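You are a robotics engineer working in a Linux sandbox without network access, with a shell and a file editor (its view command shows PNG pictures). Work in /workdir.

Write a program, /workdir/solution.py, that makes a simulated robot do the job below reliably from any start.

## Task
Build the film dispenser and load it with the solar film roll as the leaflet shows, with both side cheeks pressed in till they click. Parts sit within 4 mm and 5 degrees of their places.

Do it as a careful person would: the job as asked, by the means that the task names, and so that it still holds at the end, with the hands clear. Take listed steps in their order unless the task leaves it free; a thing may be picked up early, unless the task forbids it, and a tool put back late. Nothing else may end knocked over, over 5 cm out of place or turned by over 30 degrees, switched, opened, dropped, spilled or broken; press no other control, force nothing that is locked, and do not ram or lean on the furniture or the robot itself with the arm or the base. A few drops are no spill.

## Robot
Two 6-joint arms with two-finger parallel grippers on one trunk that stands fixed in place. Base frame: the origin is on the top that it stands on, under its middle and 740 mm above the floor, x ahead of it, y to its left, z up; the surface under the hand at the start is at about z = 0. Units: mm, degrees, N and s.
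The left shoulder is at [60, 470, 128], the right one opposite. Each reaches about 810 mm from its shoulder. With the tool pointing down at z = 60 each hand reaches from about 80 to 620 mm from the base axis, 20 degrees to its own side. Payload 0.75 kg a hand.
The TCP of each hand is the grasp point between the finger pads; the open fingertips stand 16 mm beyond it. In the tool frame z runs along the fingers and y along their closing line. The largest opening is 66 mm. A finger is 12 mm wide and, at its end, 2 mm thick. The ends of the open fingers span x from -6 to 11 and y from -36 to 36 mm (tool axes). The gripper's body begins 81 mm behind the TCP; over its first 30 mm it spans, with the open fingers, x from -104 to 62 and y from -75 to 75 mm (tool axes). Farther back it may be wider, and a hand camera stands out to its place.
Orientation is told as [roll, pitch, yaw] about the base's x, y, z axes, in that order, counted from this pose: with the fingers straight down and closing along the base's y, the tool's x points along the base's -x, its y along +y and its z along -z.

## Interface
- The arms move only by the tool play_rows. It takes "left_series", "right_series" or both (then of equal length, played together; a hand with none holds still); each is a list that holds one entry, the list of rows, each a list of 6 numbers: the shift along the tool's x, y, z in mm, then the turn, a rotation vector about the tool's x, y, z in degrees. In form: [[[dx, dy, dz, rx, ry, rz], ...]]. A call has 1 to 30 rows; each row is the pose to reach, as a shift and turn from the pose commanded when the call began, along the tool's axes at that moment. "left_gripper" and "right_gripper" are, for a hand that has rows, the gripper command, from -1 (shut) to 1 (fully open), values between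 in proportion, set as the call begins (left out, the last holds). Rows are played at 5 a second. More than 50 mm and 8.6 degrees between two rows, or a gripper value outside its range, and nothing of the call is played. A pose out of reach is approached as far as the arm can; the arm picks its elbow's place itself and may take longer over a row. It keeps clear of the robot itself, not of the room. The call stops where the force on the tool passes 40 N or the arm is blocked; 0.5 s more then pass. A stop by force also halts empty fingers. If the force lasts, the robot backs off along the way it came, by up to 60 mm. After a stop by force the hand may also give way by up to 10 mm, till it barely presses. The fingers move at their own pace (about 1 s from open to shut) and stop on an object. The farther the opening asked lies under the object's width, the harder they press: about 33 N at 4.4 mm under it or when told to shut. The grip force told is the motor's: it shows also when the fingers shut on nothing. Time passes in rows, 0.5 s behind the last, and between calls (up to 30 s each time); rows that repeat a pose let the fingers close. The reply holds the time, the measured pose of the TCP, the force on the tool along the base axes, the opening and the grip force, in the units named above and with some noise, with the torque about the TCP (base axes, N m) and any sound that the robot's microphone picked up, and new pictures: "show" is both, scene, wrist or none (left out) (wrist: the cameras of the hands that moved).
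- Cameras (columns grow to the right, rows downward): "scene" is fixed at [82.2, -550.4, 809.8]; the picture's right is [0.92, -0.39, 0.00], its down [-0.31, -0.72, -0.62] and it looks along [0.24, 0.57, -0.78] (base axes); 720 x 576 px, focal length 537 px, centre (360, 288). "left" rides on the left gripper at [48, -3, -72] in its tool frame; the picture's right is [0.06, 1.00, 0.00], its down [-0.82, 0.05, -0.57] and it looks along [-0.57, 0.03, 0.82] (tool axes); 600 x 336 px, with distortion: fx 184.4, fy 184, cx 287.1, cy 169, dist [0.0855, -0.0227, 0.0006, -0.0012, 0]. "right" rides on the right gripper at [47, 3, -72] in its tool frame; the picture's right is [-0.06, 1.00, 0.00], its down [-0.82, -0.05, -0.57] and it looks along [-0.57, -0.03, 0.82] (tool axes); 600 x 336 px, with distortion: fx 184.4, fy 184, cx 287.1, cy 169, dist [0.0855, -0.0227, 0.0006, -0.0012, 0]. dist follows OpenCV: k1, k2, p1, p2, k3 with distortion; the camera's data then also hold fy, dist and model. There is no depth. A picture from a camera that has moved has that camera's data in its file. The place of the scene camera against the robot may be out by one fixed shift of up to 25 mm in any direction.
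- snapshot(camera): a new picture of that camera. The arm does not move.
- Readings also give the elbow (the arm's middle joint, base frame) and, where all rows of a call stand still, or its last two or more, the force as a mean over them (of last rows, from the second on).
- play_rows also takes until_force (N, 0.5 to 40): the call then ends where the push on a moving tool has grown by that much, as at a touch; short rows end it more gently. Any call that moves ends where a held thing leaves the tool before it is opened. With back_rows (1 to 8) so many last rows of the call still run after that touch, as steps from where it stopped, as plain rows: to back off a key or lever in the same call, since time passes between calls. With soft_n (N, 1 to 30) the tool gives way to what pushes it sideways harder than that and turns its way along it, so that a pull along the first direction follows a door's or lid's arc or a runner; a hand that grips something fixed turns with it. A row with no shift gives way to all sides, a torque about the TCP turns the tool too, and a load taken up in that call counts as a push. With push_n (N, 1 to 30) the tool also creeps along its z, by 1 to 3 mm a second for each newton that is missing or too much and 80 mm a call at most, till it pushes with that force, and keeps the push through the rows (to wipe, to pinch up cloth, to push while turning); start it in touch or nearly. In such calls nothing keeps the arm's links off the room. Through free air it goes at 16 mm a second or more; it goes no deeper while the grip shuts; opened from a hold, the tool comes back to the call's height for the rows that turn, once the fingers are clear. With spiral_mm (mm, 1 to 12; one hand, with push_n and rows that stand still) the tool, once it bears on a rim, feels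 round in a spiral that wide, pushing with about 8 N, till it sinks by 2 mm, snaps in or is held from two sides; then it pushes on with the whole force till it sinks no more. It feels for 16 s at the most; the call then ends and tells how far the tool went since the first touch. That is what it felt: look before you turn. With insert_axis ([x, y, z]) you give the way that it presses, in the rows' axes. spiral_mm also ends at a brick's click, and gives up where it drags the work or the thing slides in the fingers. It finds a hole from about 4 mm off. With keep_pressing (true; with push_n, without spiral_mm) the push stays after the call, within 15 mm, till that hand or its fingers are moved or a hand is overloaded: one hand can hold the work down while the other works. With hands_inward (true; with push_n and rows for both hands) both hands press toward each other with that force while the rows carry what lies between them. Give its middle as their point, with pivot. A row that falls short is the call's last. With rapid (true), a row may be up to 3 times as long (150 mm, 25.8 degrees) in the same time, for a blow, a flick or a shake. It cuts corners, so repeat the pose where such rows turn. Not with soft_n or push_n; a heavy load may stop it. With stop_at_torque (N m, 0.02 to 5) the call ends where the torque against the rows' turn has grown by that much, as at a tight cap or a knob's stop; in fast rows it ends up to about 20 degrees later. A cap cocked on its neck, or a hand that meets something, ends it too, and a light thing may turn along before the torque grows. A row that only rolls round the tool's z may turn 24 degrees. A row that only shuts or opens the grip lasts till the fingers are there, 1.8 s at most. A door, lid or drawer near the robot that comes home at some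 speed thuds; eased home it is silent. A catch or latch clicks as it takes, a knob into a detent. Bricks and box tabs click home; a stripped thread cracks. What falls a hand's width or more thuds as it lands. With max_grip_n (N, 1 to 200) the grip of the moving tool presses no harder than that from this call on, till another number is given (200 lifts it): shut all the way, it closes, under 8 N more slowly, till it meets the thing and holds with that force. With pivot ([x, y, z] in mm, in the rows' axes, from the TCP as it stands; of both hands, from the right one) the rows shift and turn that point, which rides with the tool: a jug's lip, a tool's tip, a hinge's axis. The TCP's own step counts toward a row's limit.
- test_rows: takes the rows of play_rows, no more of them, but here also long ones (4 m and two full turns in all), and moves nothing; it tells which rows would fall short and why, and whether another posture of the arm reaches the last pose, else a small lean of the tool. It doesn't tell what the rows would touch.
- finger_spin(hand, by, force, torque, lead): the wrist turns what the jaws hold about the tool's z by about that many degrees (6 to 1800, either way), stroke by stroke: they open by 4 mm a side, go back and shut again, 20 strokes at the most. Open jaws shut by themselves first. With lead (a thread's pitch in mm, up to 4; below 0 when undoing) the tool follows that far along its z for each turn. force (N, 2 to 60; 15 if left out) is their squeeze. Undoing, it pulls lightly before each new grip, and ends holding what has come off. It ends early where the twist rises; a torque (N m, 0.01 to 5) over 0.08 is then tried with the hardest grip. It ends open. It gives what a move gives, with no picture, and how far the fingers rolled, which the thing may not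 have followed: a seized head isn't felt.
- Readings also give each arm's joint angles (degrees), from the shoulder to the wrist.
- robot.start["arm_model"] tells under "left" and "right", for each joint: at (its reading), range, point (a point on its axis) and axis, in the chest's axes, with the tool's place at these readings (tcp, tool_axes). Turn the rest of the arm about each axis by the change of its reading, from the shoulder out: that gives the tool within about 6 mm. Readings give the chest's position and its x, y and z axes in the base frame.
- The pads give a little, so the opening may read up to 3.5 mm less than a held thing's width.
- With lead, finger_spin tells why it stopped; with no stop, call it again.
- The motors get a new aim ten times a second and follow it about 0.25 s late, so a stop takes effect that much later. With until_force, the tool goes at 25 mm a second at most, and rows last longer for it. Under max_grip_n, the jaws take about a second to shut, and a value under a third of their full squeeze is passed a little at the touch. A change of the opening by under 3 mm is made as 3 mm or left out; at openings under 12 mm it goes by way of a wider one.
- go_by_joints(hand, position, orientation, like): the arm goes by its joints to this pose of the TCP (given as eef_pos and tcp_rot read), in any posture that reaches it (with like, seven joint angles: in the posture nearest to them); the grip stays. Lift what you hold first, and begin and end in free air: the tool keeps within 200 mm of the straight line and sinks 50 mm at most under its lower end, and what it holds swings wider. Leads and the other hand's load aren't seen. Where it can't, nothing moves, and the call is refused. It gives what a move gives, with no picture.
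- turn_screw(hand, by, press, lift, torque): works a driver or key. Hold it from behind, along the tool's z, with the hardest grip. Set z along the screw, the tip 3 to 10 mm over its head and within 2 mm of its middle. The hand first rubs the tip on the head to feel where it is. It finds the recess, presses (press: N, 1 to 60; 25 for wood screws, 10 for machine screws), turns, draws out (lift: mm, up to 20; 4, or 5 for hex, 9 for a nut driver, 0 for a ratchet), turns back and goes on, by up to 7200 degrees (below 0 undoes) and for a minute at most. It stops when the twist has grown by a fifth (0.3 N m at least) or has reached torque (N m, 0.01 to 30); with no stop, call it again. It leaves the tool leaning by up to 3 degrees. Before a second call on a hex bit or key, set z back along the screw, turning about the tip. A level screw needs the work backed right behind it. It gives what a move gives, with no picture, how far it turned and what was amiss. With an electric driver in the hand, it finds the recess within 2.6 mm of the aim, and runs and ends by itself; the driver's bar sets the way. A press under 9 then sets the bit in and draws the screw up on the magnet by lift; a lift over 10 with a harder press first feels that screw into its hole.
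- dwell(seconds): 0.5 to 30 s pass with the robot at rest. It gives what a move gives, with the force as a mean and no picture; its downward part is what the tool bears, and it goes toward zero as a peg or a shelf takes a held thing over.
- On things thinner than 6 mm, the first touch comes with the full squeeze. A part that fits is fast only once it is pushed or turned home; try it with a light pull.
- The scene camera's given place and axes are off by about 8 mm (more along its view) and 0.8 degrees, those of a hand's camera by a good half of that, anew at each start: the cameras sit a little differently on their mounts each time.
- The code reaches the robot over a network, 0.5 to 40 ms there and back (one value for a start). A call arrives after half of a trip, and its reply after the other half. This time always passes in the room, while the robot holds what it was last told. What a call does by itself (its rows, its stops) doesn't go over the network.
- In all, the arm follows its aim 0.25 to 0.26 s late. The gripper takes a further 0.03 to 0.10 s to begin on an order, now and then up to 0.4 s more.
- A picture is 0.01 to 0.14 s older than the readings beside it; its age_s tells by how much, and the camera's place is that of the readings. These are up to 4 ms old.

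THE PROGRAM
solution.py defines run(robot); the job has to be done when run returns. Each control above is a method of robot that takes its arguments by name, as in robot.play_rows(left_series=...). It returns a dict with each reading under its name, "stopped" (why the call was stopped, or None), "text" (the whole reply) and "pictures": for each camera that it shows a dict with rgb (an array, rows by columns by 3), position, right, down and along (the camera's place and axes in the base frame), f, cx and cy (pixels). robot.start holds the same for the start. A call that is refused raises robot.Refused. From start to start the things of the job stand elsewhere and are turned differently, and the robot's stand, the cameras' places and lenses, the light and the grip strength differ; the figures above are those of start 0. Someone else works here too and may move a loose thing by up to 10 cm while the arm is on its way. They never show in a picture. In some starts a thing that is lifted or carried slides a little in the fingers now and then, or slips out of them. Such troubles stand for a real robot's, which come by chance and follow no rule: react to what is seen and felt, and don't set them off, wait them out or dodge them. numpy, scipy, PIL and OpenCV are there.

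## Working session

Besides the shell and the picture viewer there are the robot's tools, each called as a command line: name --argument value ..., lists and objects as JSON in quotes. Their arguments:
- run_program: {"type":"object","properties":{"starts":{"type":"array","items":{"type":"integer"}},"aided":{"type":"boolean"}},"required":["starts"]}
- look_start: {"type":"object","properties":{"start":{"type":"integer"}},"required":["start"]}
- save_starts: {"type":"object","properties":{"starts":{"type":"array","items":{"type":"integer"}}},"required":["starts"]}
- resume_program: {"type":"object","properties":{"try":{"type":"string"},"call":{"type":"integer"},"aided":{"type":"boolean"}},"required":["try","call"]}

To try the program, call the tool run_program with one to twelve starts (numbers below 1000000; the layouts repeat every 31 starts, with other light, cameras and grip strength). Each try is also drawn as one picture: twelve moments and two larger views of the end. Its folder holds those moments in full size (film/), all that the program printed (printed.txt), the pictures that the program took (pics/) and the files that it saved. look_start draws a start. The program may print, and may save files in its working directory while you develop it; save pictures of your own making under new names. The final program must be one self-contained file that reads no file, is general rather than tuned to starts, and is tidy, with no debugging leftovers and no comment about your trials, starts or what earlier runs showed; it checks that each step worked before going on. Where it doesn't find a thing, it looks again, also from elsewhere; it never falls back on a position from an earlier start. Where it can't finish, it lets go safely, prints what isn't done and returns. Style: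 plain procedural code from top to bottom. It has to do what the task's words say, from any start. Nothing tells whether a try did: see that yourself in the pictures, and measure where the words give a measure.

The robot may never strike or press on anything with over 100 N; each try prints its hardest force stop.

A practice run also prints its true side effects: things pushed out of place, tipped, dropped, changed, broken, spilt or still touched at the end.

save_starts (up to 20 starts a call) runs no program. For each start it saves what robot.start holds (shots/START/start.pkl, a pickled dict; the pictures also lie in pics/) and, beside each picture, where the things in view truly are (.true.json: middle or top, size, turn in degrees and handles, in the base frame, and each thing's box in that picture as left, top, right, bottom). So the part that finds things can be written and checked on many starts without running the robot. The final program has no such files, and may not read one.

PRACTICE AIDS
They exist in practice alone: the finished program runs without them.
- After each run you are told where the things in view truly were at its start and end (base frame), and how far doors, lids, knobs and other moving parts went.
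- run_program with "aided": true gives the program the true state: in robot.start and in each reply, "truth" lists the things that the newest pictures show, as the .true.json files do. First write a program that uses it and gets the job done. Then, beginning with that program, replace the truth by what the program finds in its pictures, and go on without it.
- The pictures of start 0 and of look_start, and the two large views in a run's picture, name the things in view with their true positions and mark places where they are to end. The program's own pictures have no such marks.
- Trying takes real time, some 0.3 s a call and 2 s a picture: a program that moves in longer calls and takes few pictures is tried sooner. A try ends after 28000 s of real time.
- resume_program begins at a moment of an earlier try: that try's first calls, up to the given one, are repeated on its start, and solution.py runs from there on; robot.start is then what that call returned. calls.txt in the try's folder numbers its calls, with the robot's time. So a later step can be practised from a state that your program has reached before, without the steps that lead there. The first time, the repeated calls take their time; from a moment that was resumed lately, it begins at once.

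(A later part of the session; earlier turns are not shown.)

```bash
cd /workdir; cat src/4_vision.py src/5_motion.py
```

```text
# ---------------------------------------------------------------- pictures

PICTURE = np.array([600, 336])


def project(lens, points):
    x, y = np.moveaxis(points[..., :2] / np.maximum(points[..., 2:], 1e-3), -1, 0)
    k1, k2, p1, p2, k3 = lens.distortion
    square = np.minimum(x * x + y * y, 3.8)
    gain = 1 + square * (k1 + square * (k2 + square * k3))
    bent = [x * gain + 2 * p1 * x * y + p2 * (square + 2 * x * x),
            y * gain + 2 * p2 * x * y + p1 * (square + 2 * y * y)]
    return np.stack(bent, -1) * lens.focal + lens.centre


def rays_through(lens, pixels):
    rays = np.concatenate([(pixels - lens.centre) / lens.focal, np.ones_like(pixels[..., :1])], -1)
    for _ in range(5):
        rays[..., :2] += 0.9 * (pixels - project(lens, rays)) / lens.focal
    return rays


def in_picture(pixels, border):
    return ((pixels > border) & (pixels < PICTURE - 1 - border)).all(-1)


def sample(image, pixels):
    return cv2.remap(image, pixels.astype('f4'), None, cv2.INTER_LINEAR, borderMode=cv2.BORDER_REPLICATE)


def log_colours(rgb):
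    """Red over green, blue over green, and green itself, as logarithms."""
    red, green, blue = np.moveaxis(np.log(rgb + 8), -1, 0)
    return np.stack([red - green, blue - green, green], -1)


def table_tint(images):
    """The grey-green of the table as one camera renders it."""
    red, blue, level = log_colours(np.array(images)[:, ::2, ::2]).reshape(-1, 3).T
    lit = (level > 4.1) & (level < 5.5)
    counts = np.histogram2d(red[lit], blue[lit], bins=80, range=[(-0.5, 0.3), (-0.45, 0.35)])[0]
    counts = cv2.GaussianBlur(counts, (0, 0), 1.5)
    peaks = (counts == cv2.dilate(counts, np.ones((5, 5)))) & (counts > 0.04 * counts.max())
    tints = np.argwhere(peaks) * 0.01 - (0.495, 0.445)
    odds = np.log(counts[peaks]) - ((tints.sum(1) + 0.16) / 0.05) ** 2 / 2 - (np.ptp(tints, 1) / 0.25) ** 2 / 2
    near = lit & (norm(np.c_[red, blue] - tints[odds.argmax()], axis=1) < 0.035)
    return np.median([red[near], blue[near]], axis=1)


def relative_colours(image, tint):
    """Log colours counted from the table's, which takes out colour cast and exposure."""
    colours = log_colours(image) - (*tint, 0)
    table = (norm(colours[..., :2], axis=-1) < 0.04) & (colours[..., 2] > 4.1)
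    level = np.median(colours[table][:, 2]) if table.sum() > 3000 else 5.1
    burnt_out = image.min(-1, keepdims=True) > 247
    return np.where(burnt_out, (0.1, 0.1, 0.5), colours - (0, 0, level)).astype('f4')


def likeness(colours, colour):
    """How well relative colours suit one of the things' colours, from 0 to 1."""
    def over(value, softness):
        return 0.5 + 0.5 * np.tanh(value / softness)

    red, blue, level = np.moveaxis(colours, -1, 0)
    if colour == TABLE:
        return over(0.06 - np.hypot(red, blue), 0.02)
    if colour == YELLOW:
        return over(-blue - 0.1 - 0.8 * np.maximum(red, 0.15), 0.1)
    if colour == BLUE:
        return over(blue - 0.31 + 0.1 * np.clip(-level - 0.4, 0, 1), 0.06)
    if colour == TEAL:
        return over(0.03 - red, 0.05) * over(blue - 0.07, 0.03) * over(0.36 - blue, 0.05)
    if colour == BLACK:
        return over(-level - 0.45, 0.15) * over(0.33 - blue, 0.06) * over(red + blue - 0.11, 0.05)
    neutral = (over(red + blue - 0.11, 0.05) * over(0.33 - blue, 0.06) * over(0.17 - red + blue, 0.06)
               * over(red + 0.06, 0.05))
    if colour == WHITE:  # brighter than the base's grey, or in the shade at least warmer
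        return neutral * np.maximum(over(level - 0.2, 0.1), over(red - blue, 0.025) * over(level + 0.65, 0.2))
    return neutral * over(0.5 - level, 0.1)


def set_camera(view, errors):
    """Places a view's camera, given the arm's six joint errors and the six of the camera's mount."""
    view.in_tool = step(errors[6:]) @ view.mount
    view.camera = tool_pose(view.arm, view.reading + errors[:6]) @ view.in_tool
    return view.camera


def first_met(view, scenery, rays):
    """The depth and colour of what each ray meets first of the fingers, the robot and the scenery."""
    eye, directions = view.camera[:3, 3], rays @ view.camera[:3, :3].T
    centres, radii = view.balls[:, :3] - eye, view.balls[:, 3] + 3
    along = unit(directions) @ centres.T
    hit = (along > 0) & ((centres ** 2).sum(1) - along ** 2 < radii ** 2)
    fingers = cast(view.fingers, view.in_tool[:3, 3], rays @ view.in_tool[:3, :3].T, view.arm.finger_margin)[0]
    depth = np.minimum(fingers, np.where(hit, along - radii, np.inf).min(1) / norm(rays, axis=1))
    colour = np.where(np.isfinite(depth), BLACK, TABLE)
    for shape in scenery:
        meets, body = cast(shape, eye, directions, 1.5)
        colour, depth = np.where(meets < depth, shape.colour[body], colour), np.minimum(depth, meets)
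    return depth, colour


# ---------------------------------------------------------------- fitting a shape to its edges

VIEW_SPREAD = np.array([1.2, 1.2, 1.2, 0.2, 0.2, 0.2])  # what calibration leaves of a camera's error
BLUR_SPREAD = 0.3  # pixels by which an outline may look too wide or too narrow
ROUND = 0.01  # the spread of a rod's roll about its axis, which does not show


def outline(view, shape, pose, scenery, gap=4):
    """Points on the edges of the shape that should show in the view, with outward normals."""
    seen_as = inv(view.camera) @ pose
    eye, rotation = inv(seen_as)[:3, 3], seen_as[:3, :3]
    faces = shape.edges[:, 2:]
    facing = ((eye - shape.edges[:, :1]) * faces).sum(2) > 0
    colours = shape.colour[shape.owner]
    skin = facing.all(1) & np.isin(colours, (RIM, YELLOW, TEAL)) & (faces.prod(1).sum(1) < 0.9)
    edges = np.flatnonzero(((facing.sum(1) == 1) | skin) & (colours != OTHER))
    ends = apply(seen_as, shape.edges[edges, :2])
    lengths = norm(ends[:, 1] - ends[:, 0], axis=1) * view.lens.focal[0] / ends[..., Z].mean(1).clip(60)
    counts = np.clip(lengths / gap, 1, 80).astype(int)
    edges = np.repeat(edges, counts)
    spans = shape.edges[edges, 1] - shape.edges[edges, 0]
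    ranks = np.arange(len(edges)) - np.repeat(np.cumsum(counts) - counts, counts)
    points = shape.edges[edges, 0] + spans * ((ranks + 0.5) / np.repeat(counts, counts))[:, None]
    seen = apply(seen_as, points)
    pixels = project(view.lens, seen)
    keep = (seen[:, Z] > 15) & in_picture(pixels, 4)
    edges, spans, points, seen, pixels = edges[keep], spans[keep], points[keep], seen[keep], pixels[keep]
    along = (project(view.lens, apply(seen_as, points + 0.2 * unit(spans))) - pixels) / 0.2
    normals = unit(along)[:, ::-1] * (-1, 1)

    def look_beside(offset):
        depth, body = cast(shape, eye, rays_through(view.lens, pixels + offset * normals) @ rotation)
        return depth, np.where(np.isfinite(depth), body, -1)

    (depth_a, body_a), (depth_b, body_b) = look_beside(-0.25), look_beside(0.25)
    owner, colour, colour_of = shape.owner[edges], colours[edges], np.r_[shape.colour, -1]
    normals[body_b == owner] *= -1
    beside = colour_of[np.where(body_b == owner, body_a, body_b)]
    keep = ((body_a == owner) | (body_b == owner)) & (np.where(body_b == owner, depth_a, depth_b) > seen[:, Z] - 4)
    keep &= (beside != colour) & (colour_of[look_beside(2.5)[1]] != colour)
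    keep &= ~((colour == GREY) & (beside >= 0)) & ~((colour == RIM) & (beside == YELLOW))
    keep &= (colour != TEAL) | (norm(eye[1:]) > 110)  # from close by, the film is no more than a mirror
    for offset in (-2, 2):
        depth, behind = first_met(view, scenery, rays_through(view.lens, pixels + offset * normals))
        keep &= (depth > seen[:, Z]) & (behind != colour)
    if shape is CHEEK:  # the shade below a channel's rim looks like the cheek itself
        for offset in (3, 6, 9):
            keep &= first_met(view, scenery, rays_through(view.lens, pixels + offset * normals))[1] != RIM
    moved = project(view.lens, apply(seen_as @ step(0.01 * np.eye(6)), points[keep]))
    slopes = ((moved - pixels[keep]) * normals[keep]).sum(2).T / 0.01
    return Record(points=points[keep], pixels=pixels[keep], normals=normals[keep], colour=colour[keep],
                  beside=beside[keep], behind=behind[keep], slopes=slopes, scale=norm(along[keep], axis=1))


def match_edges(view, edge, reach):
    """For each outline point: how far out the picture's edge lies, how sure that is, and whether all is blank."""
    if not len(edge.pixels):
        return np.zeros((3, 0))
    offsets = np.arange(-reach - 2.5, reach + 2.51, 0.5)
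    pixels = edge.pixels[:, None] + edge.normals[:, None] * offsets[:, None]
    along = edge.normals[:, None, ::-1] * (-1, 1)
    rgb, colours = (np.mean([sample(image, pixels + k * along) for k in (-1, 0, 1)], 0)
                    for image in (view.image, view.colours))
    inner, outer = slice(1, -9), slice(9, -1)
    sure = np.zeros((len(pixels), len(offsets) - 10))
    for colour in np.unique(edge.colour):
        mine = edge.colour == colour
        like = likeness(colours[mine], colour)
        sure[mine] = like[:, inner] * (1 - like[:, outer])
        if colour == BLUE:  # an unlit face shows no colour
            dark = np.maximum(like, 0.5 - 0.5 * np.tanh((colours[mine, :, 2] + 0.6) / 0.15))
            sure[mine] = np.maximum(sure[mine], 0.6 * dark[:, inner] * (1 - dark[:, outer]))
        if colour == TEAL:  # the film mirrors its surroundings along its outline
            deeper = [sample(view.colours, pixels[mine, inner] - depth * edge.normals[mine, None]) for depth in (0, 3, 6)]
            inside = np.max([weight * likeness(layer, TEAL) for weight, layer in zip((1, 0.8, 0.6), deeper)], axis=0)
            sure[mine] = inside * (1 - like[:, outer])
        if colour == RIM:
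            darker = np.clip((colours[mine, 2:-8, 2] - colours[mine, 8:-2, 2]) / 0.2, 0, 1)
            sure[mine] = np.where(edge.beside[mine, None] >= 0, like[:, inner] * darker, sure[mine])
    for backdrop, mine in ((BLUE, edge.behind == BLUE), (TABLE, edge.colour == TEAL)):
        like = likeness(colours[mine], backdrop)
        sure[mine] = np.maximum(sure[mine], 0.6 * (1 - like[:, inner]) * like[:, outer])
    by_tint = (edge.colour == GREY) | ((edge.colour == RIM) & (edge.beside < 0))  # against shade on the table
    by_tint = by_tint[:, None] | ((edge.colour == BLACK)[:, None] & (likeness(colours[:, outer], TABLE) > 0.4))
    contrast = np.where(by_tint[..., None], (-0.5, 1, -0.5), unit(rgb[:, outer] - rgb[:, inner]))
    change = rgb[:, 2:] - rgb[:, :-2]
    before, here, after = ((change[:, 3 + k:k - 5] * contrast).sum(2) for k in range(3))
    sure *= (here >= before) & (here > after) & (here > np.where(by_tint, 1, 2.5))
    sure *= in_picture(pixels[:, 5:-5], 2)
    strength = np.sqrt(here.clip(0) / (here.clip(0) + 20))
    best = np.arange(len(pixels)), (sure * strength * np.exp(-0.5 * (offsets[5:-5] / reach) ** 2)).argmax(1)
    fraction = (before - after)[best] / np.minimum(before - 2 * here + after, -1e-6)[best]
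    blank = norm(np.ptp(colours[:, abs(offsets) <= 3], axis=1), axis=1) < 0.07
    return offsets[5:-5][best[1]] + 0.25 * fraction.clip(-1, 1), sure[best], blank


def adjoint(pose):
    """Turns a small step in the frame of pose's parent into the same motion as a step of pose."""
    return unstep(inv(pose) @ step(0.01 * np.eye(6)) @ pose).T / 0.01


def guess(shape, pose, spread):
    return Record(shape=shape, pose=pose, spread=spread)


def fit(views, guesses, scenery, reaches=(12, 8, 5, 3, 3), trusted=None):
    """Moves guessed shapes onto the edges in the pictures. All cameras but the trusted one may give a little."""
    count, middle = len(guesses), guesses[0].pose
    spreads = [item.spread for item in guesses] + [VIEW_SPREAD * (0.01 if view is trusted else 1) for view in views]
    prior = np.diag(np.r_[np.ravel(spreads), np.full(count * len(views), BLUR_SPREAD)] ** -2.0)
    state = np.zeros(len(prior))
    for reach in reaches:
        steps = step(state[:6 * len(spreads)].reshape(-1, 6))
        poses = [item.pose @ moved for item, moved in zip(guesses, steps)]
        shapes = [placed(item.shape, pose) for item, pose in zip(guesses, poses)]
        rows = []
        for blur, (v, k) in enumerate(product(range(len(views)), range(count)), 6 * len(spreads)):
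            pose = middle @ steps[count + v] @ inv(middle) @ poses[k]
            edge = outline(views[v], guesses[k].shape, pose, scenery + shapes[:k] + shapes[k + 1:])
            slopes = np.zeros((len(edge.pixels), len(state)))
            slopes[:, 6 * k:6 * k + 6] = edge.slopes
            slopes[:, 6 * (count + v):6 * (count + v) + 6] = edge.slopes @ adjoint(inv(middle) @ pose)
            slopes[:, blur] = 1
            offsets, sure, blank = match_edges(views[v], edge, reach)
            telling = edge.slopes[:, :3] ** 2 / (0.25 + (edge.slopes[:, :3] ** 2).sum(1, keepdims=True))
            rows.append((slopes, offsets - state[blur] + slopes @ state, sure, blank, np.full(len(sure), k),
                         telling / (telling.sum(0) + 2)))
        slopes, misses, sure, blank, owners, telling = map(np.concatenate, zip(*rows))
        for scale in np.maximum(reach / np.array([1, 2, 4, 4]), 0.7):
            weights = (sure > 0.25) * sure / (1 + ((misses - slopes @ state) / scale) ** 2) ** 2
            covariance = inv(slopes.T @ (slopes * weights[:, None]) + prior)
            state = covariance @ slopes.T @ (weights * misses)
    good = (sure > 0.25) & (abs(misses - slopes @ state) < 1.2)
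    found = []
    for k, item in enumerate(guesses):
        own, hits = slice(6 * k, 6 * k + 6), good[owners == k]
        support = np.min(hits @ telling[owners == k] / (telling[owners == k].sum(0) + 1e-6),
                         where=np.array(item.spread[:3]) > 2.5, initial=1)
        found.append(Record(shape=item.shape, pose=item.pose @ step(state[own]), change=state[own],
                            covariance=covariance[own, own], spread=np.sqrt(np.diag(covariance)[own]),
                            count=hits.sum(), blank=blank[owners == k].sum(), share=hits.sum() / max(len(hits), 1),
                            support=support))
    return found


def borne_out(found):
    """Do the pictures show enough of the fitted edges, also of those that fix what the guess left open?"""
    return found.count >= 16 and found.share > 0.45 and found.support > 0.22


def merit(found):
    return found.count * found.share ** 2 * (0.2 + found.support)


def slid_by(views, rod, scenery):
    """How far a rod lies off its pose along its own axis, going by where its flanks show and where all is blank."""
    shifts, scores = np.arange(-120, 121, 4), np.zeros(61)
    for view in views:
        edge = outline(view, placed(rod.shape, np.diag([2.2, 1, 1, 1])), rod.pose, scenery)
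        offsets, sure, blank = match_edges(view, edge, 2)
        evidence = (1.0 * ((sure > 0.25) & (abs(offsets) < 1.5)) - blank) * np.minimum(edge.scale, 0.7)
        scores += (abs(edge.points[:, X] - shifts[:, None]) < 120) @ evidence
    gains = scores - scores[shifts == 0] - 0.01 * abs(shifts)
< truncated lines 267-279 >
...cenery, trusted=views[0]), []
    for item, found in zip(guesses, first):
        others = scenery + [placed(other.shape, other.pose) for other in first if other is not found]
        if not borne_out(found):
            wide = 3 * np.array(item.spread)
            offsets = world.random.normal(0, wide, (12, 6)) * np.linspace(0, 2, 12)[:, None] - found.change
            found = best_near(views, found, offsets, wide, others)
        if item.spread[3] == ROUND:
            slid = slid_by(views, found, others)
            if slid or found.support < 0.6:
                offsets = np.outer(slid + np.arange(-26, 27, 13), np.eye(6)[X])
                found = best_near(views, found, offsets, (5, *item.spread[1:]), others)
        anew.append(found)
    if all(found is before for found, before in zip(anew, first)):
        return first
    return fit(views, [guess(found.shape, found.pose, item.spread) for found, item in zip(anew, guesses)], scenery,
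               trusted=views[0])


# ---------------------------------------------------------------- searching the table

CELL = 4.0
TABLE_GRID = np.stack(np.meshgrid(np.arange(-120, 780, CELL), np.arange(-780, 720, CELL)), -1)


def colour_map(views, colour, height):
    """The table from above at one height: +1 where the views show the colour, -1 where not, 0 if unseen."""
    total, weight = 0, 0
    points = np.dstack([TABLE_GRID, np.full(TABLE_GRID.shape[:2], height)])
    for view in views:
        seen = apply(inv(view.camera), points)
        pixels = project(view.lens, seen)
        shows = (seen[..., Z] > 40) & in_picture(pixels, 2) & (sample(view.depth, pixels / 4) > seen[..., Z])
        sharpness = shows * (view.camera[Z, 3] - height) * 1e5 / norm(seen, axis=-1).clip(200) ** 3
        total += sharpness * (2 * sample(likeness(view.colours, colour), pixels) - 1)
        weight += sharpness
    return (total / (weight + 0.05)).astype('f4')


def pattern_kernel(patches, yaw):
    """Each patch is a weight and the ranges of |x| and y that it covers."""
    size = int(max(np.hypot(x[1], max(np.abs(y))) for _, x, y in patches) / CELL) + 1
    u, v = np.meshgrid(*[np.arange(-size, size + 1) * CELL] * 2)
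    x, y = np.tensordot(turn(Z, -yaw)[:2, :2], [u, v], 1)
    covers = [(abs(x) >= xs[0]) & (abs(x) <= xs[1]) & (y >= ys[0]) & (y <= ys[1]) for _, xs, ys in patches]
    return sum(patch[0] * cover / cover.sum() for patch, cover in zip(patches, covers)).astype('f4')


def usable_depth(view, scenery, colour):
    """A coarse picture of how deep the view sees; nought where a known thing accounts for the colour."""
    pixels = np.stack(np.meshgrid(*[np.arange(0.0, size, 4) for size in PICTURE]), -1)
    rays = rays_through(view.lens, pixels).reshape(-1, 3)
    depth = first_met(view, [], rays)[0]
    for shape in scenery:
        if colour in shape.colour:
            meets, body = cast(shape, view.camera[:3, 3], rays @ view.camera[:3, :3].T, 3)
            depth[np.isfinite(meets) & (shape.colour[body] == colour)] = 0
    return cv2.erode(depth.clip(0, 5000).reshape(pixels.shape[:2]).astype('f4'), np.ones((2, 2)))


def search(views, pattern, scenery, count):
    """The best few places for a pattern of colour patches at given heights."""
    for view in views:
        view.depth = usable_depth(view, scenery, pattern.layers[0][0])
    maps = [colour_map(views, colour, height) for colour, height, _ in pattern.layers]
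    yaws = np.arange(0, pattern.period, 4)
    scores = np.array([sum(cv2.filter2D(image, -1, pattern_kernel(patches, yaw), borderType=cv2.BORDER_CONSTANT)
                           for image, (_, _, patches) in zip(maps, pattern.layers)) for yaw in yaws])
    places = []
    while len(places) < count and scores.max() > 0.2:
        best, row, column = np.unravel_index(scores.argmax(), scores.shape)
        pose = shift(*TABLE_GRID[row, column], 0) @ turn(Z, yaws[best])
        places.append(pose @ pattern.rest)
        covered = (abs((TABLE_GRID - pose[:2, 3]) @ pose[:2, :2]) < pattern.extent).all(-1)
        scores[np.cos(2 * np.pi * (yaws - yaws[best]) / pattern.period) > -0.5] *= ~covered
    return places


# ---------------------------------------------------------------- moving

TUCKED = np.array([0, -12, 88, 0, 100, 0])  # hand high up and near its own shoulder
LOW_FLOOR, HIGH_FLOOR = 55, 130  # what is not modelled lies below these: racks and stands, or any part
TRAVEL_ROOM = 25


def read(world, reply):
    for arm in world.arms:
        roll, pitch, yaw = reply[arm.name + '_tcp_rot']
        pose = shift(*reply[arm.name + '_eef_pos']) @ turn(Z, yaw) @ turn(Y, pitch) @ turn(X, roll) @ turn(Y, 180)
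        arm.reading = joints_for(arm, pose)
        arm.q = arm.reading + arm.errors[:6]
        arm.width = reply[arm.name + '_gripper_width']
        if arm.load:
            arm.load.pose = tool_pose(arm) @ arm.grip


def at_rest(arm):
    """The command under which the joints stay where they are."""
    return arm.reading + friction_band(arm, arm.q)[0]


def play(world, arm, aims, **options):
    """Commands a series of joint angles. Rows count from the last command, which arm.aim keeps."""
    series = []
    for start, end in zip([arm.aim, *aims], aims):
        change = unstep(inv(tool_pose(arm, start)) @ tool_pose(arm, end))
        series += list(np.linspace(start, end, 2 + int(max(norm(change[:3]) / 45, norm(change[3:]) / 7.5)))[1:])
    for batch in np.array_split(series, 1 + len(series) // 23):
        rows = unstep(inv(tool_pose(arm, arm.aim)) @ tool_pose(arm, batch))
        try:
            reply = world.robot.play_rows(**{arm.name + '_series': [rows.tolist()]}, **options)
        except world.robot.Refused as refusal:
            raise Trouble(f'a move was refused: {refusal}')
        read(world, reply)
        arm.aim = batch[-1]
        world.heard += ''.join(line for line in reply['text'].splitlines() if line.startswith('heard'))
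        if reply['stopped']:
            arm.aim = at_rest(arm)
            raise Trouble(f'the {arm.name} hand was stopped: {reply["stopped"]}')
    return reply


def follow(world, arm, path, touching=False):
    """Takes the joints along a path, leading them by as much as gravity and friction hold them back."""
    lead, aims = arm.aim - arm.reading, []
    for before, q in zip([arm.q, *path], path):
        middle, half = friction_band(arm, q)
        lead = np.clip(lead + 8 * (q - before), middle - half, middle + half)
        aims.append(q - arm.errors[:6] + lead)
    reply = play(world, arm, aims + [aims[-1]] * 2 + [aims[-1] - lead + middle])
    if not touching:
        arm.aim = at_rest(arm)
    return reply


def straight_path(arm, start, end, pace):
    """Joint angles along a straight line of the tool, pace mm apart."""
    change = unstep(inv(start) @ end)
    count = 1 + int(max(norm(change[:3]) / pace, norm(change[3:]) / 4))
    return joints_for(arm, start @ step(np.linspace(0 * change, change, count + 1)[1:]))


def slide(world, arm, pose, pace=15, touching=False):
    path = straight_path(arm, tool_pose(arm), pose, pace)
    if joint_room(path).min() < min(-6, joint_room(arm.q) - 1):
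        raise Trouble(f'the {arm.name} hand cannot reach there')
    return follow(world, arm, path, touching)


def settle(world, arm, pose, tolerance=0.6, pace=15):
    """Moves straight to a pose in free air and corrects what the soft joints leave."""
    for _ in range(4):
        slide(world, arm, pose, pace)
        miss = unstep(inv(pose) @ tool_pose(arm))
        if max(norm(miss[:3]), norm(miss[3:]) * 1.5) < tolerance:
            return


def approach(world, arm, pose, tolerance=6):
    """Moves straight to a pose in short stretches, and gives up where something is in the way."""
    change = unstep(inv(tool_pose(arm)) @ pose)
    for goal in tool_pose(arm) @ step(np.linspace(0 * change, change, 2 + int(norm(change[:3]) / 22))[1:]):
        for _ in range(2):
            slide(world, arm, goal, 6, touching=True)
            if norm((goal - tool_pose(arm))[:3, 3]) < tolerance:
                break
        else:
            raise Trouble(f'something is in the way of the {arm.name} hand')


def set_fingers(world, arm, width):
    play(world, arm, [arm.aim] * 7, **{arm.name + '_gripper': min(width, OPEN) / (OPEN / 2) - 1})


def other_arm(world, arm):
    return world.arms[arm is world.arms[0]]


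def scenery(world, *skip):
    """The shapes of all things whose places are known."""
    return [placed(thing.shape, thing.pose) for thing in world.things
            if thing.pose is not None and not any(thing is left_out for left_out in skip)]


def clearance(world, arm, q, skip=None, width=None, floor=0, loaded=True):
    """The smallest gap that the arm and its load leave, for each posture."""
    _, _, elbow, _, _, tool = links(arm, q)
    balls = hand_balls(arm.width if width is None else width)
    if arm.load and loaded:
        balls = np.vstack([balls, carry_balls(arm.grip, arm.load.kind.balls)])
    balls = np.concatenate([carry_balls(elbow, FOREARM_BALLS), carry_balls(tool, balls)], -2)
    centres = balls[..., :3]
    robot = np.vstack([TRUNK_BALLS, arm_balls(other_arm(world, arm))])
    squares = (centres ** 2).sum(-1)[..., None] + (robot[:, :3] ** 2).sum(1) - 2 * centres @ robot[:, :3].T
    gaps = np.minimum(centres[..., Z] - floor, (np.sqrt(squares) - robot[:, 3]).min(-1) - 10)
    for shape in scenery(world, skip, arm.load):
        gaps = np.minimum(gaps, distance_to(shape, centres))
    return (gaps - balls[..., 3]).min(-1)


def joint_path(arm, corners):
    """Rows through a few postures, evenly paced, with a gentle start and end."""
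    fine = np.vstack([np.linspace(a, b, 12) for a, b in zip(corners, corners[1:])])
    moves = unstep(inv(tool_pose(arm, fine[:-1])) @ tool_pose(arm, fine[1:]))
    rows = np.r_[0, np.cumsum(np.maximum(norm(moves[:, :3], axis=1) / 32, norm(moves[:, 3:], axis=1) / 6))]
    pace = np.ones(int(rows[-1]) + 3)
    pace[[0, -1]] = 0.3
    return np.array([np.interp(np.cumsum(pace) / pace.sum() * rows[-1], rows, angles) for angles in fine.T]).T


def route(world, arm, goal):
    """The shortest roomy way to a posture, drawing the hand up and in as far as that needs."""
    ways = []
    for first, second, roll in product((0, 0.15, 0.35, 0.65, 1), (0, 0.15, 0.35, 0.65, 1), range(4)):
        corners = np.array([arm.q, arm.q, goal, goal])
        corners[1:3, 1:5] += np.array([[first], [second]]) * (TUCKED - corners[1:3])[:, 1:5]
        corners[1:3, 5] = ((arm.q[5], goal[5]), (arm.q[5], arm.q[5]), (goal[5], goal[5]), (0, 0))[roll]
        ways.append(corners)
    ways.sort(key=lambda corners: norm(np.diff(corners, axis=0) * (3, 3, 2, 1, 1, 1), axis=1).sum())
    for room, growth in ((65, 0.3), (40, 0.15), (TRAVEL_ROOM, 0.05), (TRAVEL_ROOM, 0)):
        floor = world.floor + TRAVEL_ROOM - room
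        at_start, at_goal = clearance(world, arm, np.array([arm.q, goal]), floor=floor) - 3
        for corners in ways:
            path = joint_path(arm, corners)
            gone = np.cumsum(norm(np.diff(tool_pose(arm, [arm.q, *path])[:, :3, 3], axis=0), axis=1))
            needed = np.minimum(at_start + growth * gone, at_goal + growth * (gone[-1] - gone)).clip(None, room)
            if (joint_room(path).min() > min(0, joint_room(corners[[0, 3]]).min()) - 3
                    and (clearance(world, arm, path, floor=floor) > needed).all()):
                return path
    return None


def travel(world, arm, goal):
    if abs(goal - arm.q).max() < 1.5:
        return
    path = route(world, arm, goal)
    if path is None:
        raise Trouble(f'the {arm.name} hand has no clear way')
    follow(world, arm, path)


def park(world, arm):
    travel(world, arm, TUCKED)


def look(world, arm):
    """Takes a picture with a hand at rest."""
    return taken_view(world, arm, play(world, arm, [arm.aim], show='wrist')['pictures'][arm.name])


def taken_view(world, arm, picture):
    axes = np.linalg.svd(np.array([picture['right'], picture['down'], picture['along']], float).T)
    told = shift(*picture['position'])
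    told[:3, :3] = axes[0] @ axes[2]
    arm.lens = Record(focal=np.array([picture['f'], picture['fy']]), distortion=picture['dist'],
                      centre=np.array([picture['cx'], picture['cy']]))
    arm.mount = inv(tool_pose(arm, arm.reading)) @ told
    view = imagined_view(world, arm, arm.q)
    view.image = cv2.GaussianBlur(picture['rgb'].astype('f4'), (0, 0), 0.7)
    if arm.tint is not None:
        view.colours = relative_colours(view.image, arm.tint)
    return view


def imagined_view(world, arm, q):
    _, upper, _, _, _, _ = links(arm, q)
    balls = np.vstack([TRUNK_BALLS, carry_balls(upper, UPPER_ARM_BALLS), arm_balls(other_arm(world, arm))])
    view = Record(arm=arm, reading=q - arm.errors[:6], lens=arm.lens, mount=arm.mount, balls=balls,
                  fingers=fingers_shape(round(arm.width)))
    set_camera(view, arm.errors)
    return view


def doubt(view, target, others):
    """The variance, in square mm, that the view would leave of the places of the target's ends."""
    slopes = outline(view, target.shape, target.pose, others, 8).slopes
    slopes = np.c_[slopes, np.ones(len(slopes))] / np.hypot(1, 0.7 * norm(slopes[:, :3], axis=1))[:, None]
    covariance = inv(slopes.T @ slopes + np.diag(np.r_[target.spread, 1] ** -2.0))
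    return np.diag(covariance) @ (2, 1, 1, 1, 2, 2, 0)


def look_at(world, arm, targets, others, earlier=(), nearest=210):
    """Takes a picture from where it tells most about the targets, and unlike the earlier views."""
    azimuth, tilt, roll, distance, raised = world.random.uniform(
        (0, 0, 0, nearest, 0), (360, 65, 360, nearest + 170, 26), (9000, 5)).T
    middle = np.mean([target.pose[:3, 3] for target in targets[:2]], axis=0)
    cameras = (shift(*middle) @ turn(Z, azimuth) @ turn(Y, 180 - tilt) @ turn(Z, roll) @ shift(0, 0, -distance)
               @ turn(X, -raised))
    postures = joints_for(arm, cameras @ inv(step(arm.errors[6:]) @ arm.mount))
    postures = postures[joint_room(postures) > 4][:600]
    postures = postures[clearance(world, arm, postures, floor=world.floor) > TRAVEL_ROOM + 5][:45]
    shapes = [placed(target.shape, target.pose) for target in targets]
    costs = []
    for q in postures:
        view = imagined_view(world, arm, q)
        novelty = min([norm(view.reading - seen.reading) for seen in earlier if seen.arm is arm] + [120])
        left_open = sum(doubt(view, target, others + shapes[k + 1:]) for k, target in enumerate(targets))
        lowness = max(np.degrees(np.arccos(unit(view.camera[:3, 3] - middle)[Z])) - 40, 0)
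        costs.append(6 * np.log(left_open) + 0.1 * (lowness - novelty) + 0.01 * norm(q - arm.q))
    for q in postures[np.argsort(costs)[:8]]:
        path = route(world, arm, q)
        if path is not None:
            follow(world, arm, path)
            return look(world, arm)
    raise Trouble(f'the {arm.name} hand found no place to look from')
```

```bash
cd /workdir; cat src/1_geometry.py src/2_shapes.py src/3_arm.py
```

```text
"""Builds the film dispenser and loads it with the solar film roll.

The hand cameras find the parts and, by looking at the base, measure the errors of the arms. One hand
then fetches a part while the other one watches it being lined up with its seat. Poses are 4 x 4
matrices; lengths are in mm, angles in degrees, forces in N.
"""
from contextlib import suppress
from functools import cache
from itertools import product
from types import SimpleNamespace as Record

import cv2
import numpy as np
from numpy.linalg import inv, norm
from scipy.optimize import least_squares
from scipy.spatial import ConvexHull
from scipy.spatial.transform import Rotation


class Trouble(Exception):
    """A step did not go as planned."""


# ---------------------------------------------------------------- poses

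X, Y, Z = range(3)


def shift(x, y, z):
    pose = np.zeros(np.broadcast(x, y, z).shape + (4, 4)) + np.eye(4)
    pose[..., X, 3], pose[..., Y, 3], pose[..., Z, 3] = x, y, z
    return pose


def turn(axis, angle):
    pose = np.zeros(np.shape(angle) + (4, 4)) + np.eye(4)
    i, j = (axis + 1) % 3, (axis + 2) % 3
    pose[..., i, i] = pose[..., j, j] = np.cos(np.radians(angle))
    pose[..., j, i] = np.sin(np.radians(angle))
    pose[..., i, j] = -pose[..., j, i]
    return pose


def step(change):
    """The pose for a shift and a rotation vector."""
    change = np.array(change, float)
    pose = shift(*change.T[:3])
    pose[..., :3, :3] = Rotation.from_rotvec(change[..., 3:], degrees=True).as_matrix()
    return pose


def unstep(pose):
    rotation = Rotation.from_matrix(pose[..., :3, :3]).as_rotvec(degrees=True)
    return np.concatenate([pose[..., :3, 3], rotation], -1)


def apply(pose, points):
    return points @ pose[..., :3, :3].swapaxes(-1, -2) + pose[..., None, :3, 3]


def unit(vectors):
    return vectors / (norm(vectors, axis=-1, keepdims=True) + 1e-12)


# ---------------------------------------------------------------- shapes of the things

GREY, RIM, YELLOW, BLUE, TEAL, WHITE, BLACK, TABLE, OTHER = range(9)


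def solid(points, colour):
    """A convex body: its bounding planes, and its edges as two ends and two face normals."""
    points = np.array(points, float)
    hull = ConvexHull(points)
    faces = np.round(hull.equations, 5) + 0.0
    edges = []
    for i, corners in enumerate(hull.simplices):
        for k, j in enumerate(hull.neighbors[i]):
            skin_side = np.ptp(points[:, Z]) < 0.3 and max(faces[i, Z], faces[j, Z]) < 0.9
            if j > i and faces[i, :3] @ faces[j, :3] < 0.9999 and not skin_side:
                edges.append([*points[np.delete(corners, k)], faces[i, :3], faces[j, :3]])
    return Record(planes=np.unique(faces, axis=0), first=np.array([0]), colour=np.array([colour]),
                  edges=np.array(edges), owner=np.zeros(len(edges), int))


def box(x, y, z, colour):
    return solid(list(product(x, y, z)), colour)


def rod(half_length, radius, colour, sides=24):
    angles = np.arange(sides) * 2 * np.pi / sides
    ring = radius * np.c_[np.cos(angles), np.sin(angles)]
    return solid([(x, y, z) for x in (-half_length, half_length) for y, z in ring], colour)


def join(shapes):
    planes = np.cumsum([0] + [len(shape.planes) for shape in shapes])
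    bodies = np.cumsum([0] + [len(shape.first) for shape in shapes])
    return Record(planes=np.vstack([shape.planes for shape in shapes]),
                  first=np.concatenate([shape.first + n for shape, n in zip(shapes, planes)]),
                  colour=np.concatenate([shape.colour for shape in shapes]),
                  edges=np.vstack([shape.edges for shape in shapes]),
                  owner=np.concatenate([shape.owner + n for shape, n in zip(shapes, bodies)]))


def placed(shape, pose):
    edges = shape.edges @ pose[:3, :3].T
    edges[:, :2] += pose[:3, 3]
    return Record(planes=shape.planes @ inv(pose), first=shape.first, colour=shape.colour, edges=edges,
                  owner=shape.owner)


def cast(shape, eye, rays, margin=0.0):
    """How far each ray runs until it meets the shape (inf: never), and which body it meets."""
    rate = rays.astype('f4') @ shape.planes[:, :3].T.astype('f4')
    height = (shape.planes[:, :3] @ eye + shape.planes[:, 3] - margin).astype('f4')
    crossing = -height / np.where(abs(rate) < 1e-9, 1e-9, rate)
    entry = np.maximum.reduceat(np.where(rate <= -1e-9, crossing, -1e9), shape.first, axis=1)
    leave = np.minimum.reduceat(np.where(rate > -1e-9, crossing, 1e9), shape.first, axis=1)
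    entry = np.where((entry < leave) & (leave > 0), entry, np.inf)
    return entry.min(1), entry.argmin(1)


def distance_to(shape, points):
    """A lower bound of each point's distance from the shape."""
    planes = shape.planes.astype('f4')
    heights = planes[:, :3] @ points.reshape(-1, 3).T.astype('f4') + planes[:, 3:]
    bodies = [body.max(0) for body in np.split(heights, shape.first[1:])]
    return np.min(bodies, axis=0).reshape(points.shape[:-1])


PLATE_BOTTOM, PLATE_TOP, END_WALL_TOP, SIDE_WALL_TOP = 3.0, 8.8, 20.8, 23.2
CHANNEL_X, CHANNEL_Y = 128.3, 2.6
CHEEK_FOOT = 72.0  # below the cheek's origin, which is where the fingers pinch its tower
INNER_NOTCH, OUTER_NOTCH, NOTCH_FLOOR = 22.0, 60.0, 30.0
ROLLER_RADIUS, PIN_RADIUS, FILM_RADIUS = 11.0, 4.0, 27.0


def base_shape():
    """x runs from channel to channel, and the FILM OUT stripe lies towards -y."""
    channel = []
    for side in (-1, 1):
        section = [(5.5, PLATE_TOP), (5.5, END_WALL_TOP), (7.1, SIDE_WALL_TOP - 0.1),
                   (11.6, SIDE_WALL_TOP - 0.1), (11.6, PLATE_TOP)]
        end = (side * 75.85, side * 81.2)
        channel += [solid([(side * x, y, z) for x, z in section for y in (-76.5, 76.5)], GREY),
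                    box((side * 7.1, side * 11.6), (-76.5, 76.5), (SIDE_WALL_TOP - 0.1, SIDE_WALL_TOP), RIM),
                    box((-11.4, 11.4), end, (PLATE_TOP, END_WALL_TOP - 0.1), GREY),
                    box((-11.4, 11.4), end, (END_WALL_TOP - 0.1, END_WALL_TOP), RIM)]
    return join([box((-150, 150), (-92.5, 92.5), (PLATE_BOTTOM, PLATE_TOP), GREY),
                 box((-110.8, 110.8), (-91.4, -74.4), (PLATE_TOP, PLATE_TOP + 0.2), YELLOW),
                 *[placed(join(channel), shift(x, CHANNEL_Y, 0)) for x in (-CHANNEL_X, CHANNEL_X)]])


def cheek_shape():
    """x runs through the cheek, y along its foot."""
    def tooth(left, right, low, top):
        return [(left, low), (right, low), (right, top - 4.2), (right - 2.6, top), (left + 2.6, top),
                (left, top - 4.2)]

    teeth = [tooth(INNER_NOTCH + 4.5, OUTER_NOTCH - 4.5, 20, 50.2), tooth(OUTER_NOTCH + 4.5, 75, 20, 50.2),
             tooth(4.8, 13.5, 70, 120)]
    halves = [[(75, 0), (75, NOTCH_FLOOR)], [(17.5, 20), (17.5, 43), (13.5, 52.5)], [(13.5, 40), (13.5, 85.4)]]
    profiles = teeth + [[(-y, z) for y, z in profile] for profile in teeth]
    profiles += [half + [(-y, z) for y, z in half] for half in halves]
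    return join([solid([(x, y, z - CHEEK_FOOT) for x in (-5, 5) for y, z in profile], BLUE)
                 for profile in profiles])


def roller_shape(colour):
    return join([rod(120, ROLLER_RADIUS, colour), rod(138, PIN_RADIUS, OTHER, 8)])


@cache
def fingers_shape(width):
    """Both fingers in the tool's frame, from cross sections along them."""
    sections = [(16, (-4, 7), (0, 2.5)), (-37, (-20, 20.5), (3, 21)), (-55, (-26, 31), (4, 20)),
                (-81, (-30, 32), (4, 20))]
    return join([solid([(x, side * (y + width / 2), z) for z, xs, ys in sections[i:i + 2]
                        for x in xs for y in ys], OTHER) for side in (-1, 1) for i in range(3)])


def row_of_balls(start, end, count):
    """Balls (x, y, z, radius) stand for whatever moves when room is checked."""
    return np.linspace(start, end, count)


BASE = base_shape()
CHEEK = cheek_shape()
CHEEK_IN_STAND = join([CHEEK, box((-11, 11), (-81, 81), (-9 - CHEEK_FOOT, 14 - CHEEK_FOOT), OTHER)])
FILM_ROLL = join([rod(119, FILM_RADIUS - 0.5, TEAL, 32), rod(119.2, FILM_RADIUS - 0.6, OTHER, 32)])
LEAFLET = join([solid([(x, y + back, z) for x in (-210, 210) for y, z in ((-97, 0), (50.5, 265))
                       for back in (0, 3)], WHITE),
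                solid([(x, y, z) for x in (-190, 190) for y, z in ((-90, 0), (40, 235), (97, 0))], OTHER)])
CHEEK_BALLS = np.vstack([row_of_balls((0, -68, z - CHEEK_FOOT, 8), (0, 68, z - CHEEK_FOOT, 8), 9)
                         for z in (8, 42)] + [row_of_balls((0, 0, -10, 14), (0, 0, 36, 14), 3)])
ROLLER_BALLS = row_of_balls((-128, 0, 0, 12), (128, 0, 0, 12), 17)
FILM_BALLS = row_of_balls((-103, 0, 0, 30), (103, 0, 0, 30), 9)


# ---------------------------------------------------------------- model of an arm

SHOULDERS = {'left': (60, 470, 128), 'right': (60, -470, 128)}
UPPER_ARM, FOREARM, HAND = (60, 0, 300), 300, 199.7
LOWEST_JOINTS = np.array([-165, -98, 35, -120, 12, -168])
HIGHEST_JOINTS = np.array([165, 65, 168, 120, 120, 168])
STIFFNESS = np.radians([43e3, 265e3, 227e3, 10.4e3, 37e3, 10.4e3])  # N mm per degree
OPEN = 66.0
UPPER_ARM_BALLS = row_of_balls((0, 0, 60, 42), (20, 0, 300, 50), 6)
FOREARM_BALLS = row_of_balls((0, 0, 0, 48), (250, 0, 0, 42), 7)
HAND_BALLS = np.vstack([row_of_balls((-14, -60, -97, 22), (-14, 60, -97, 22), 6),
                        row_of_balls((12, -60, -97, 22), (12, 60, -97, 22), 6),
                        row_of_balls((-55, 0, -122, 30), (-92, 0, -118, 36), 2),
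                        row_of_balls((30, 0, -92, 14), (48, 0, -86, 18), 2),
                        row_of_balls((0, 0, -135, 44), (0, 0, -200, 48), 3)])
FINGER_BALLS = np.vstack([row_of_balls((side * 4, 1.5, 14, 2), (side * 13, 13, -40, 12), 6)
                          for side in (-1, 1)] + [(-16, 12, -62, 14), (16, 12, -62, 14)])
TRUNK_BALLS = np.vstack([[(0, 0, 20, 64), (0, 0, 70, 52)], row_of_balls((0, 0, 110, 32), (-180, 0, 600, 32), 12),
                         *[[(x, y, 0, 112), (x, y, z - 20, 66)] for x, y, z in SHOULDERS.values()]])


def links(arm, q):
    """The frame behind each joint; the last one is the tool's."""
    q = np.moveaxis(np.asarray(q, float), -1, 0)
    waist = shift(*SHOULDERS[arm.name]) @ turn(Z, q[0])
    upper = waist @ turn(Y, q[1])
    elbow = upper @ shift(*UPPER_ARM) @ turn(Y, q[2] - 90)
    twist = elbow @ shift(FOREARM, 0, 0) @ turn(X, q[3])
    wrist = twist @ turn(Y, q[4])
    return waist, upper, elbow, twist, wrist, wrist @ turn(X, q[5]) @ shift(HAND, 0, 0) @ turn(Y, 90)


def tool_pose(arm, q=None):
    return links(arm, arm.q if q is None else q)[-1]


def joints_for(arm, pose):
    """Joint angles with the elbow up. A pose beyond the reach gives a stretched elbow."""
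    x, y, z = np.moveaxis(pose[..., :3, 3] - HAND * pose[..., :3, Z] - SHOULDERS[arm.name], -1, 0)
    radius, upper = np.hypot(x, y), norm(UPPER_ARM)
    span = np.hypot(radius, z)
    cosine = (upper ** 2 + span ** 2 - FOREARM ** 2) / (2 * upper * span)
    rise = np.arctan2(z, radius) + np.arccos(np.clip(cosine, -1, 1))
    waist = np.degrees(np.arctan2(y, x))
    shoulder = np.degrees(np.arctan2(UPPER_ARM[Z], UPPER_ARM[X]) - rise)
    dip = np.degrees(np.arctan2(upper * np.sin(rise) - z, radius - upper * np.cos(rise)))
    hand = turn(Y, -dip) @ turn(Z, -waist) @ pose @ turn(Y, -90)
    wrist = np.degrees([np.arctan2(hand[..., Y, X], -hand[..., Z, X]), np.arccos(hand[..., X, X].clip(-1, 1)),
                        np.arctan2(hand[..., X, Y], hand[..., X, Z])])
    return np.stack([waist, shoulder, dip - shoulder + 90, *wrist], -1)


def joint_room(q):
    """Degrees left before the nearest joint limit, or before the camera mount meets the forearm."""
    folded = np.interp(abs(q[..., 5]), (100, 140), (120, 98)) - q[..., 4]
    return np.minimum(np.minimum(q - LOWEST_JOINTS, HIGHEST_JOINTS - q).min(-1), folded)


def friction_band(arm, q):
    """Middle and half width of the range by which a resting joint's command may differ from its angle."""
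    waist, _, elbow, twist, _, _ = links(arm, q)
    upper_load = (inv(waist) @ twist)[X, 3] / 400
    fore_load = waist[:3, X] @ elbow[:3, X]
    high = np.array([0.11, 0.22 - 0.34 * upper_load, -0.04 * fore_load, 0.14, 0.18, 0.2])
    low = np.array([-0.11, 0.3 - 1.93 * upper_load, -0.93 * fore_load, -0.14, -0.18, -0.2])
    return (high + low) / 2, np.maximum(0.43 * (high - low), 0.05)


def give_under(arm, q, force):
    """How far beyond its angle each joint must be commanded for the tool to push with this force."""
    frames = links(arm, q)
    tip = frames[-1][:3, 3]
    levers = [np.cross(frame[:3, axis], tip - frame[:3, 3]) for frame, axis in zip(frames, (Z, Y, Y, X, Y, Z))]
    return np.array(levers) @ force / STIFFNESS


def carry_balls(pose, balls):
    centres = apply(pose, balls[:, :3])
    return np.concatenate([centres, np.broadcast_to(balls[:, 3:], centres.shape[:-1] + (1,))], -1)


def hand_balls(width):
    finger = FINGER_BALLS + (0, width / 2, 0, 0)
    return np.vstack([HAND_BALLS, finger, finger * (1, -1, 1, 1)])


def arm_balls(arm):
    """The room that an arm takes up now, and in the postures that it has claimed."""
    _, upper, elbow, _, _, tool = links(arm, [arm.q, *arm.claims])
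    return np.concatenate([carry_balls(upper, UPPER_ARM_BALLS), carry_balls(elbow, FOREARM_BALLS),
                           carry_balls(tool, hand_balls(arm.width))], 1).reshape(-1, 4)
```

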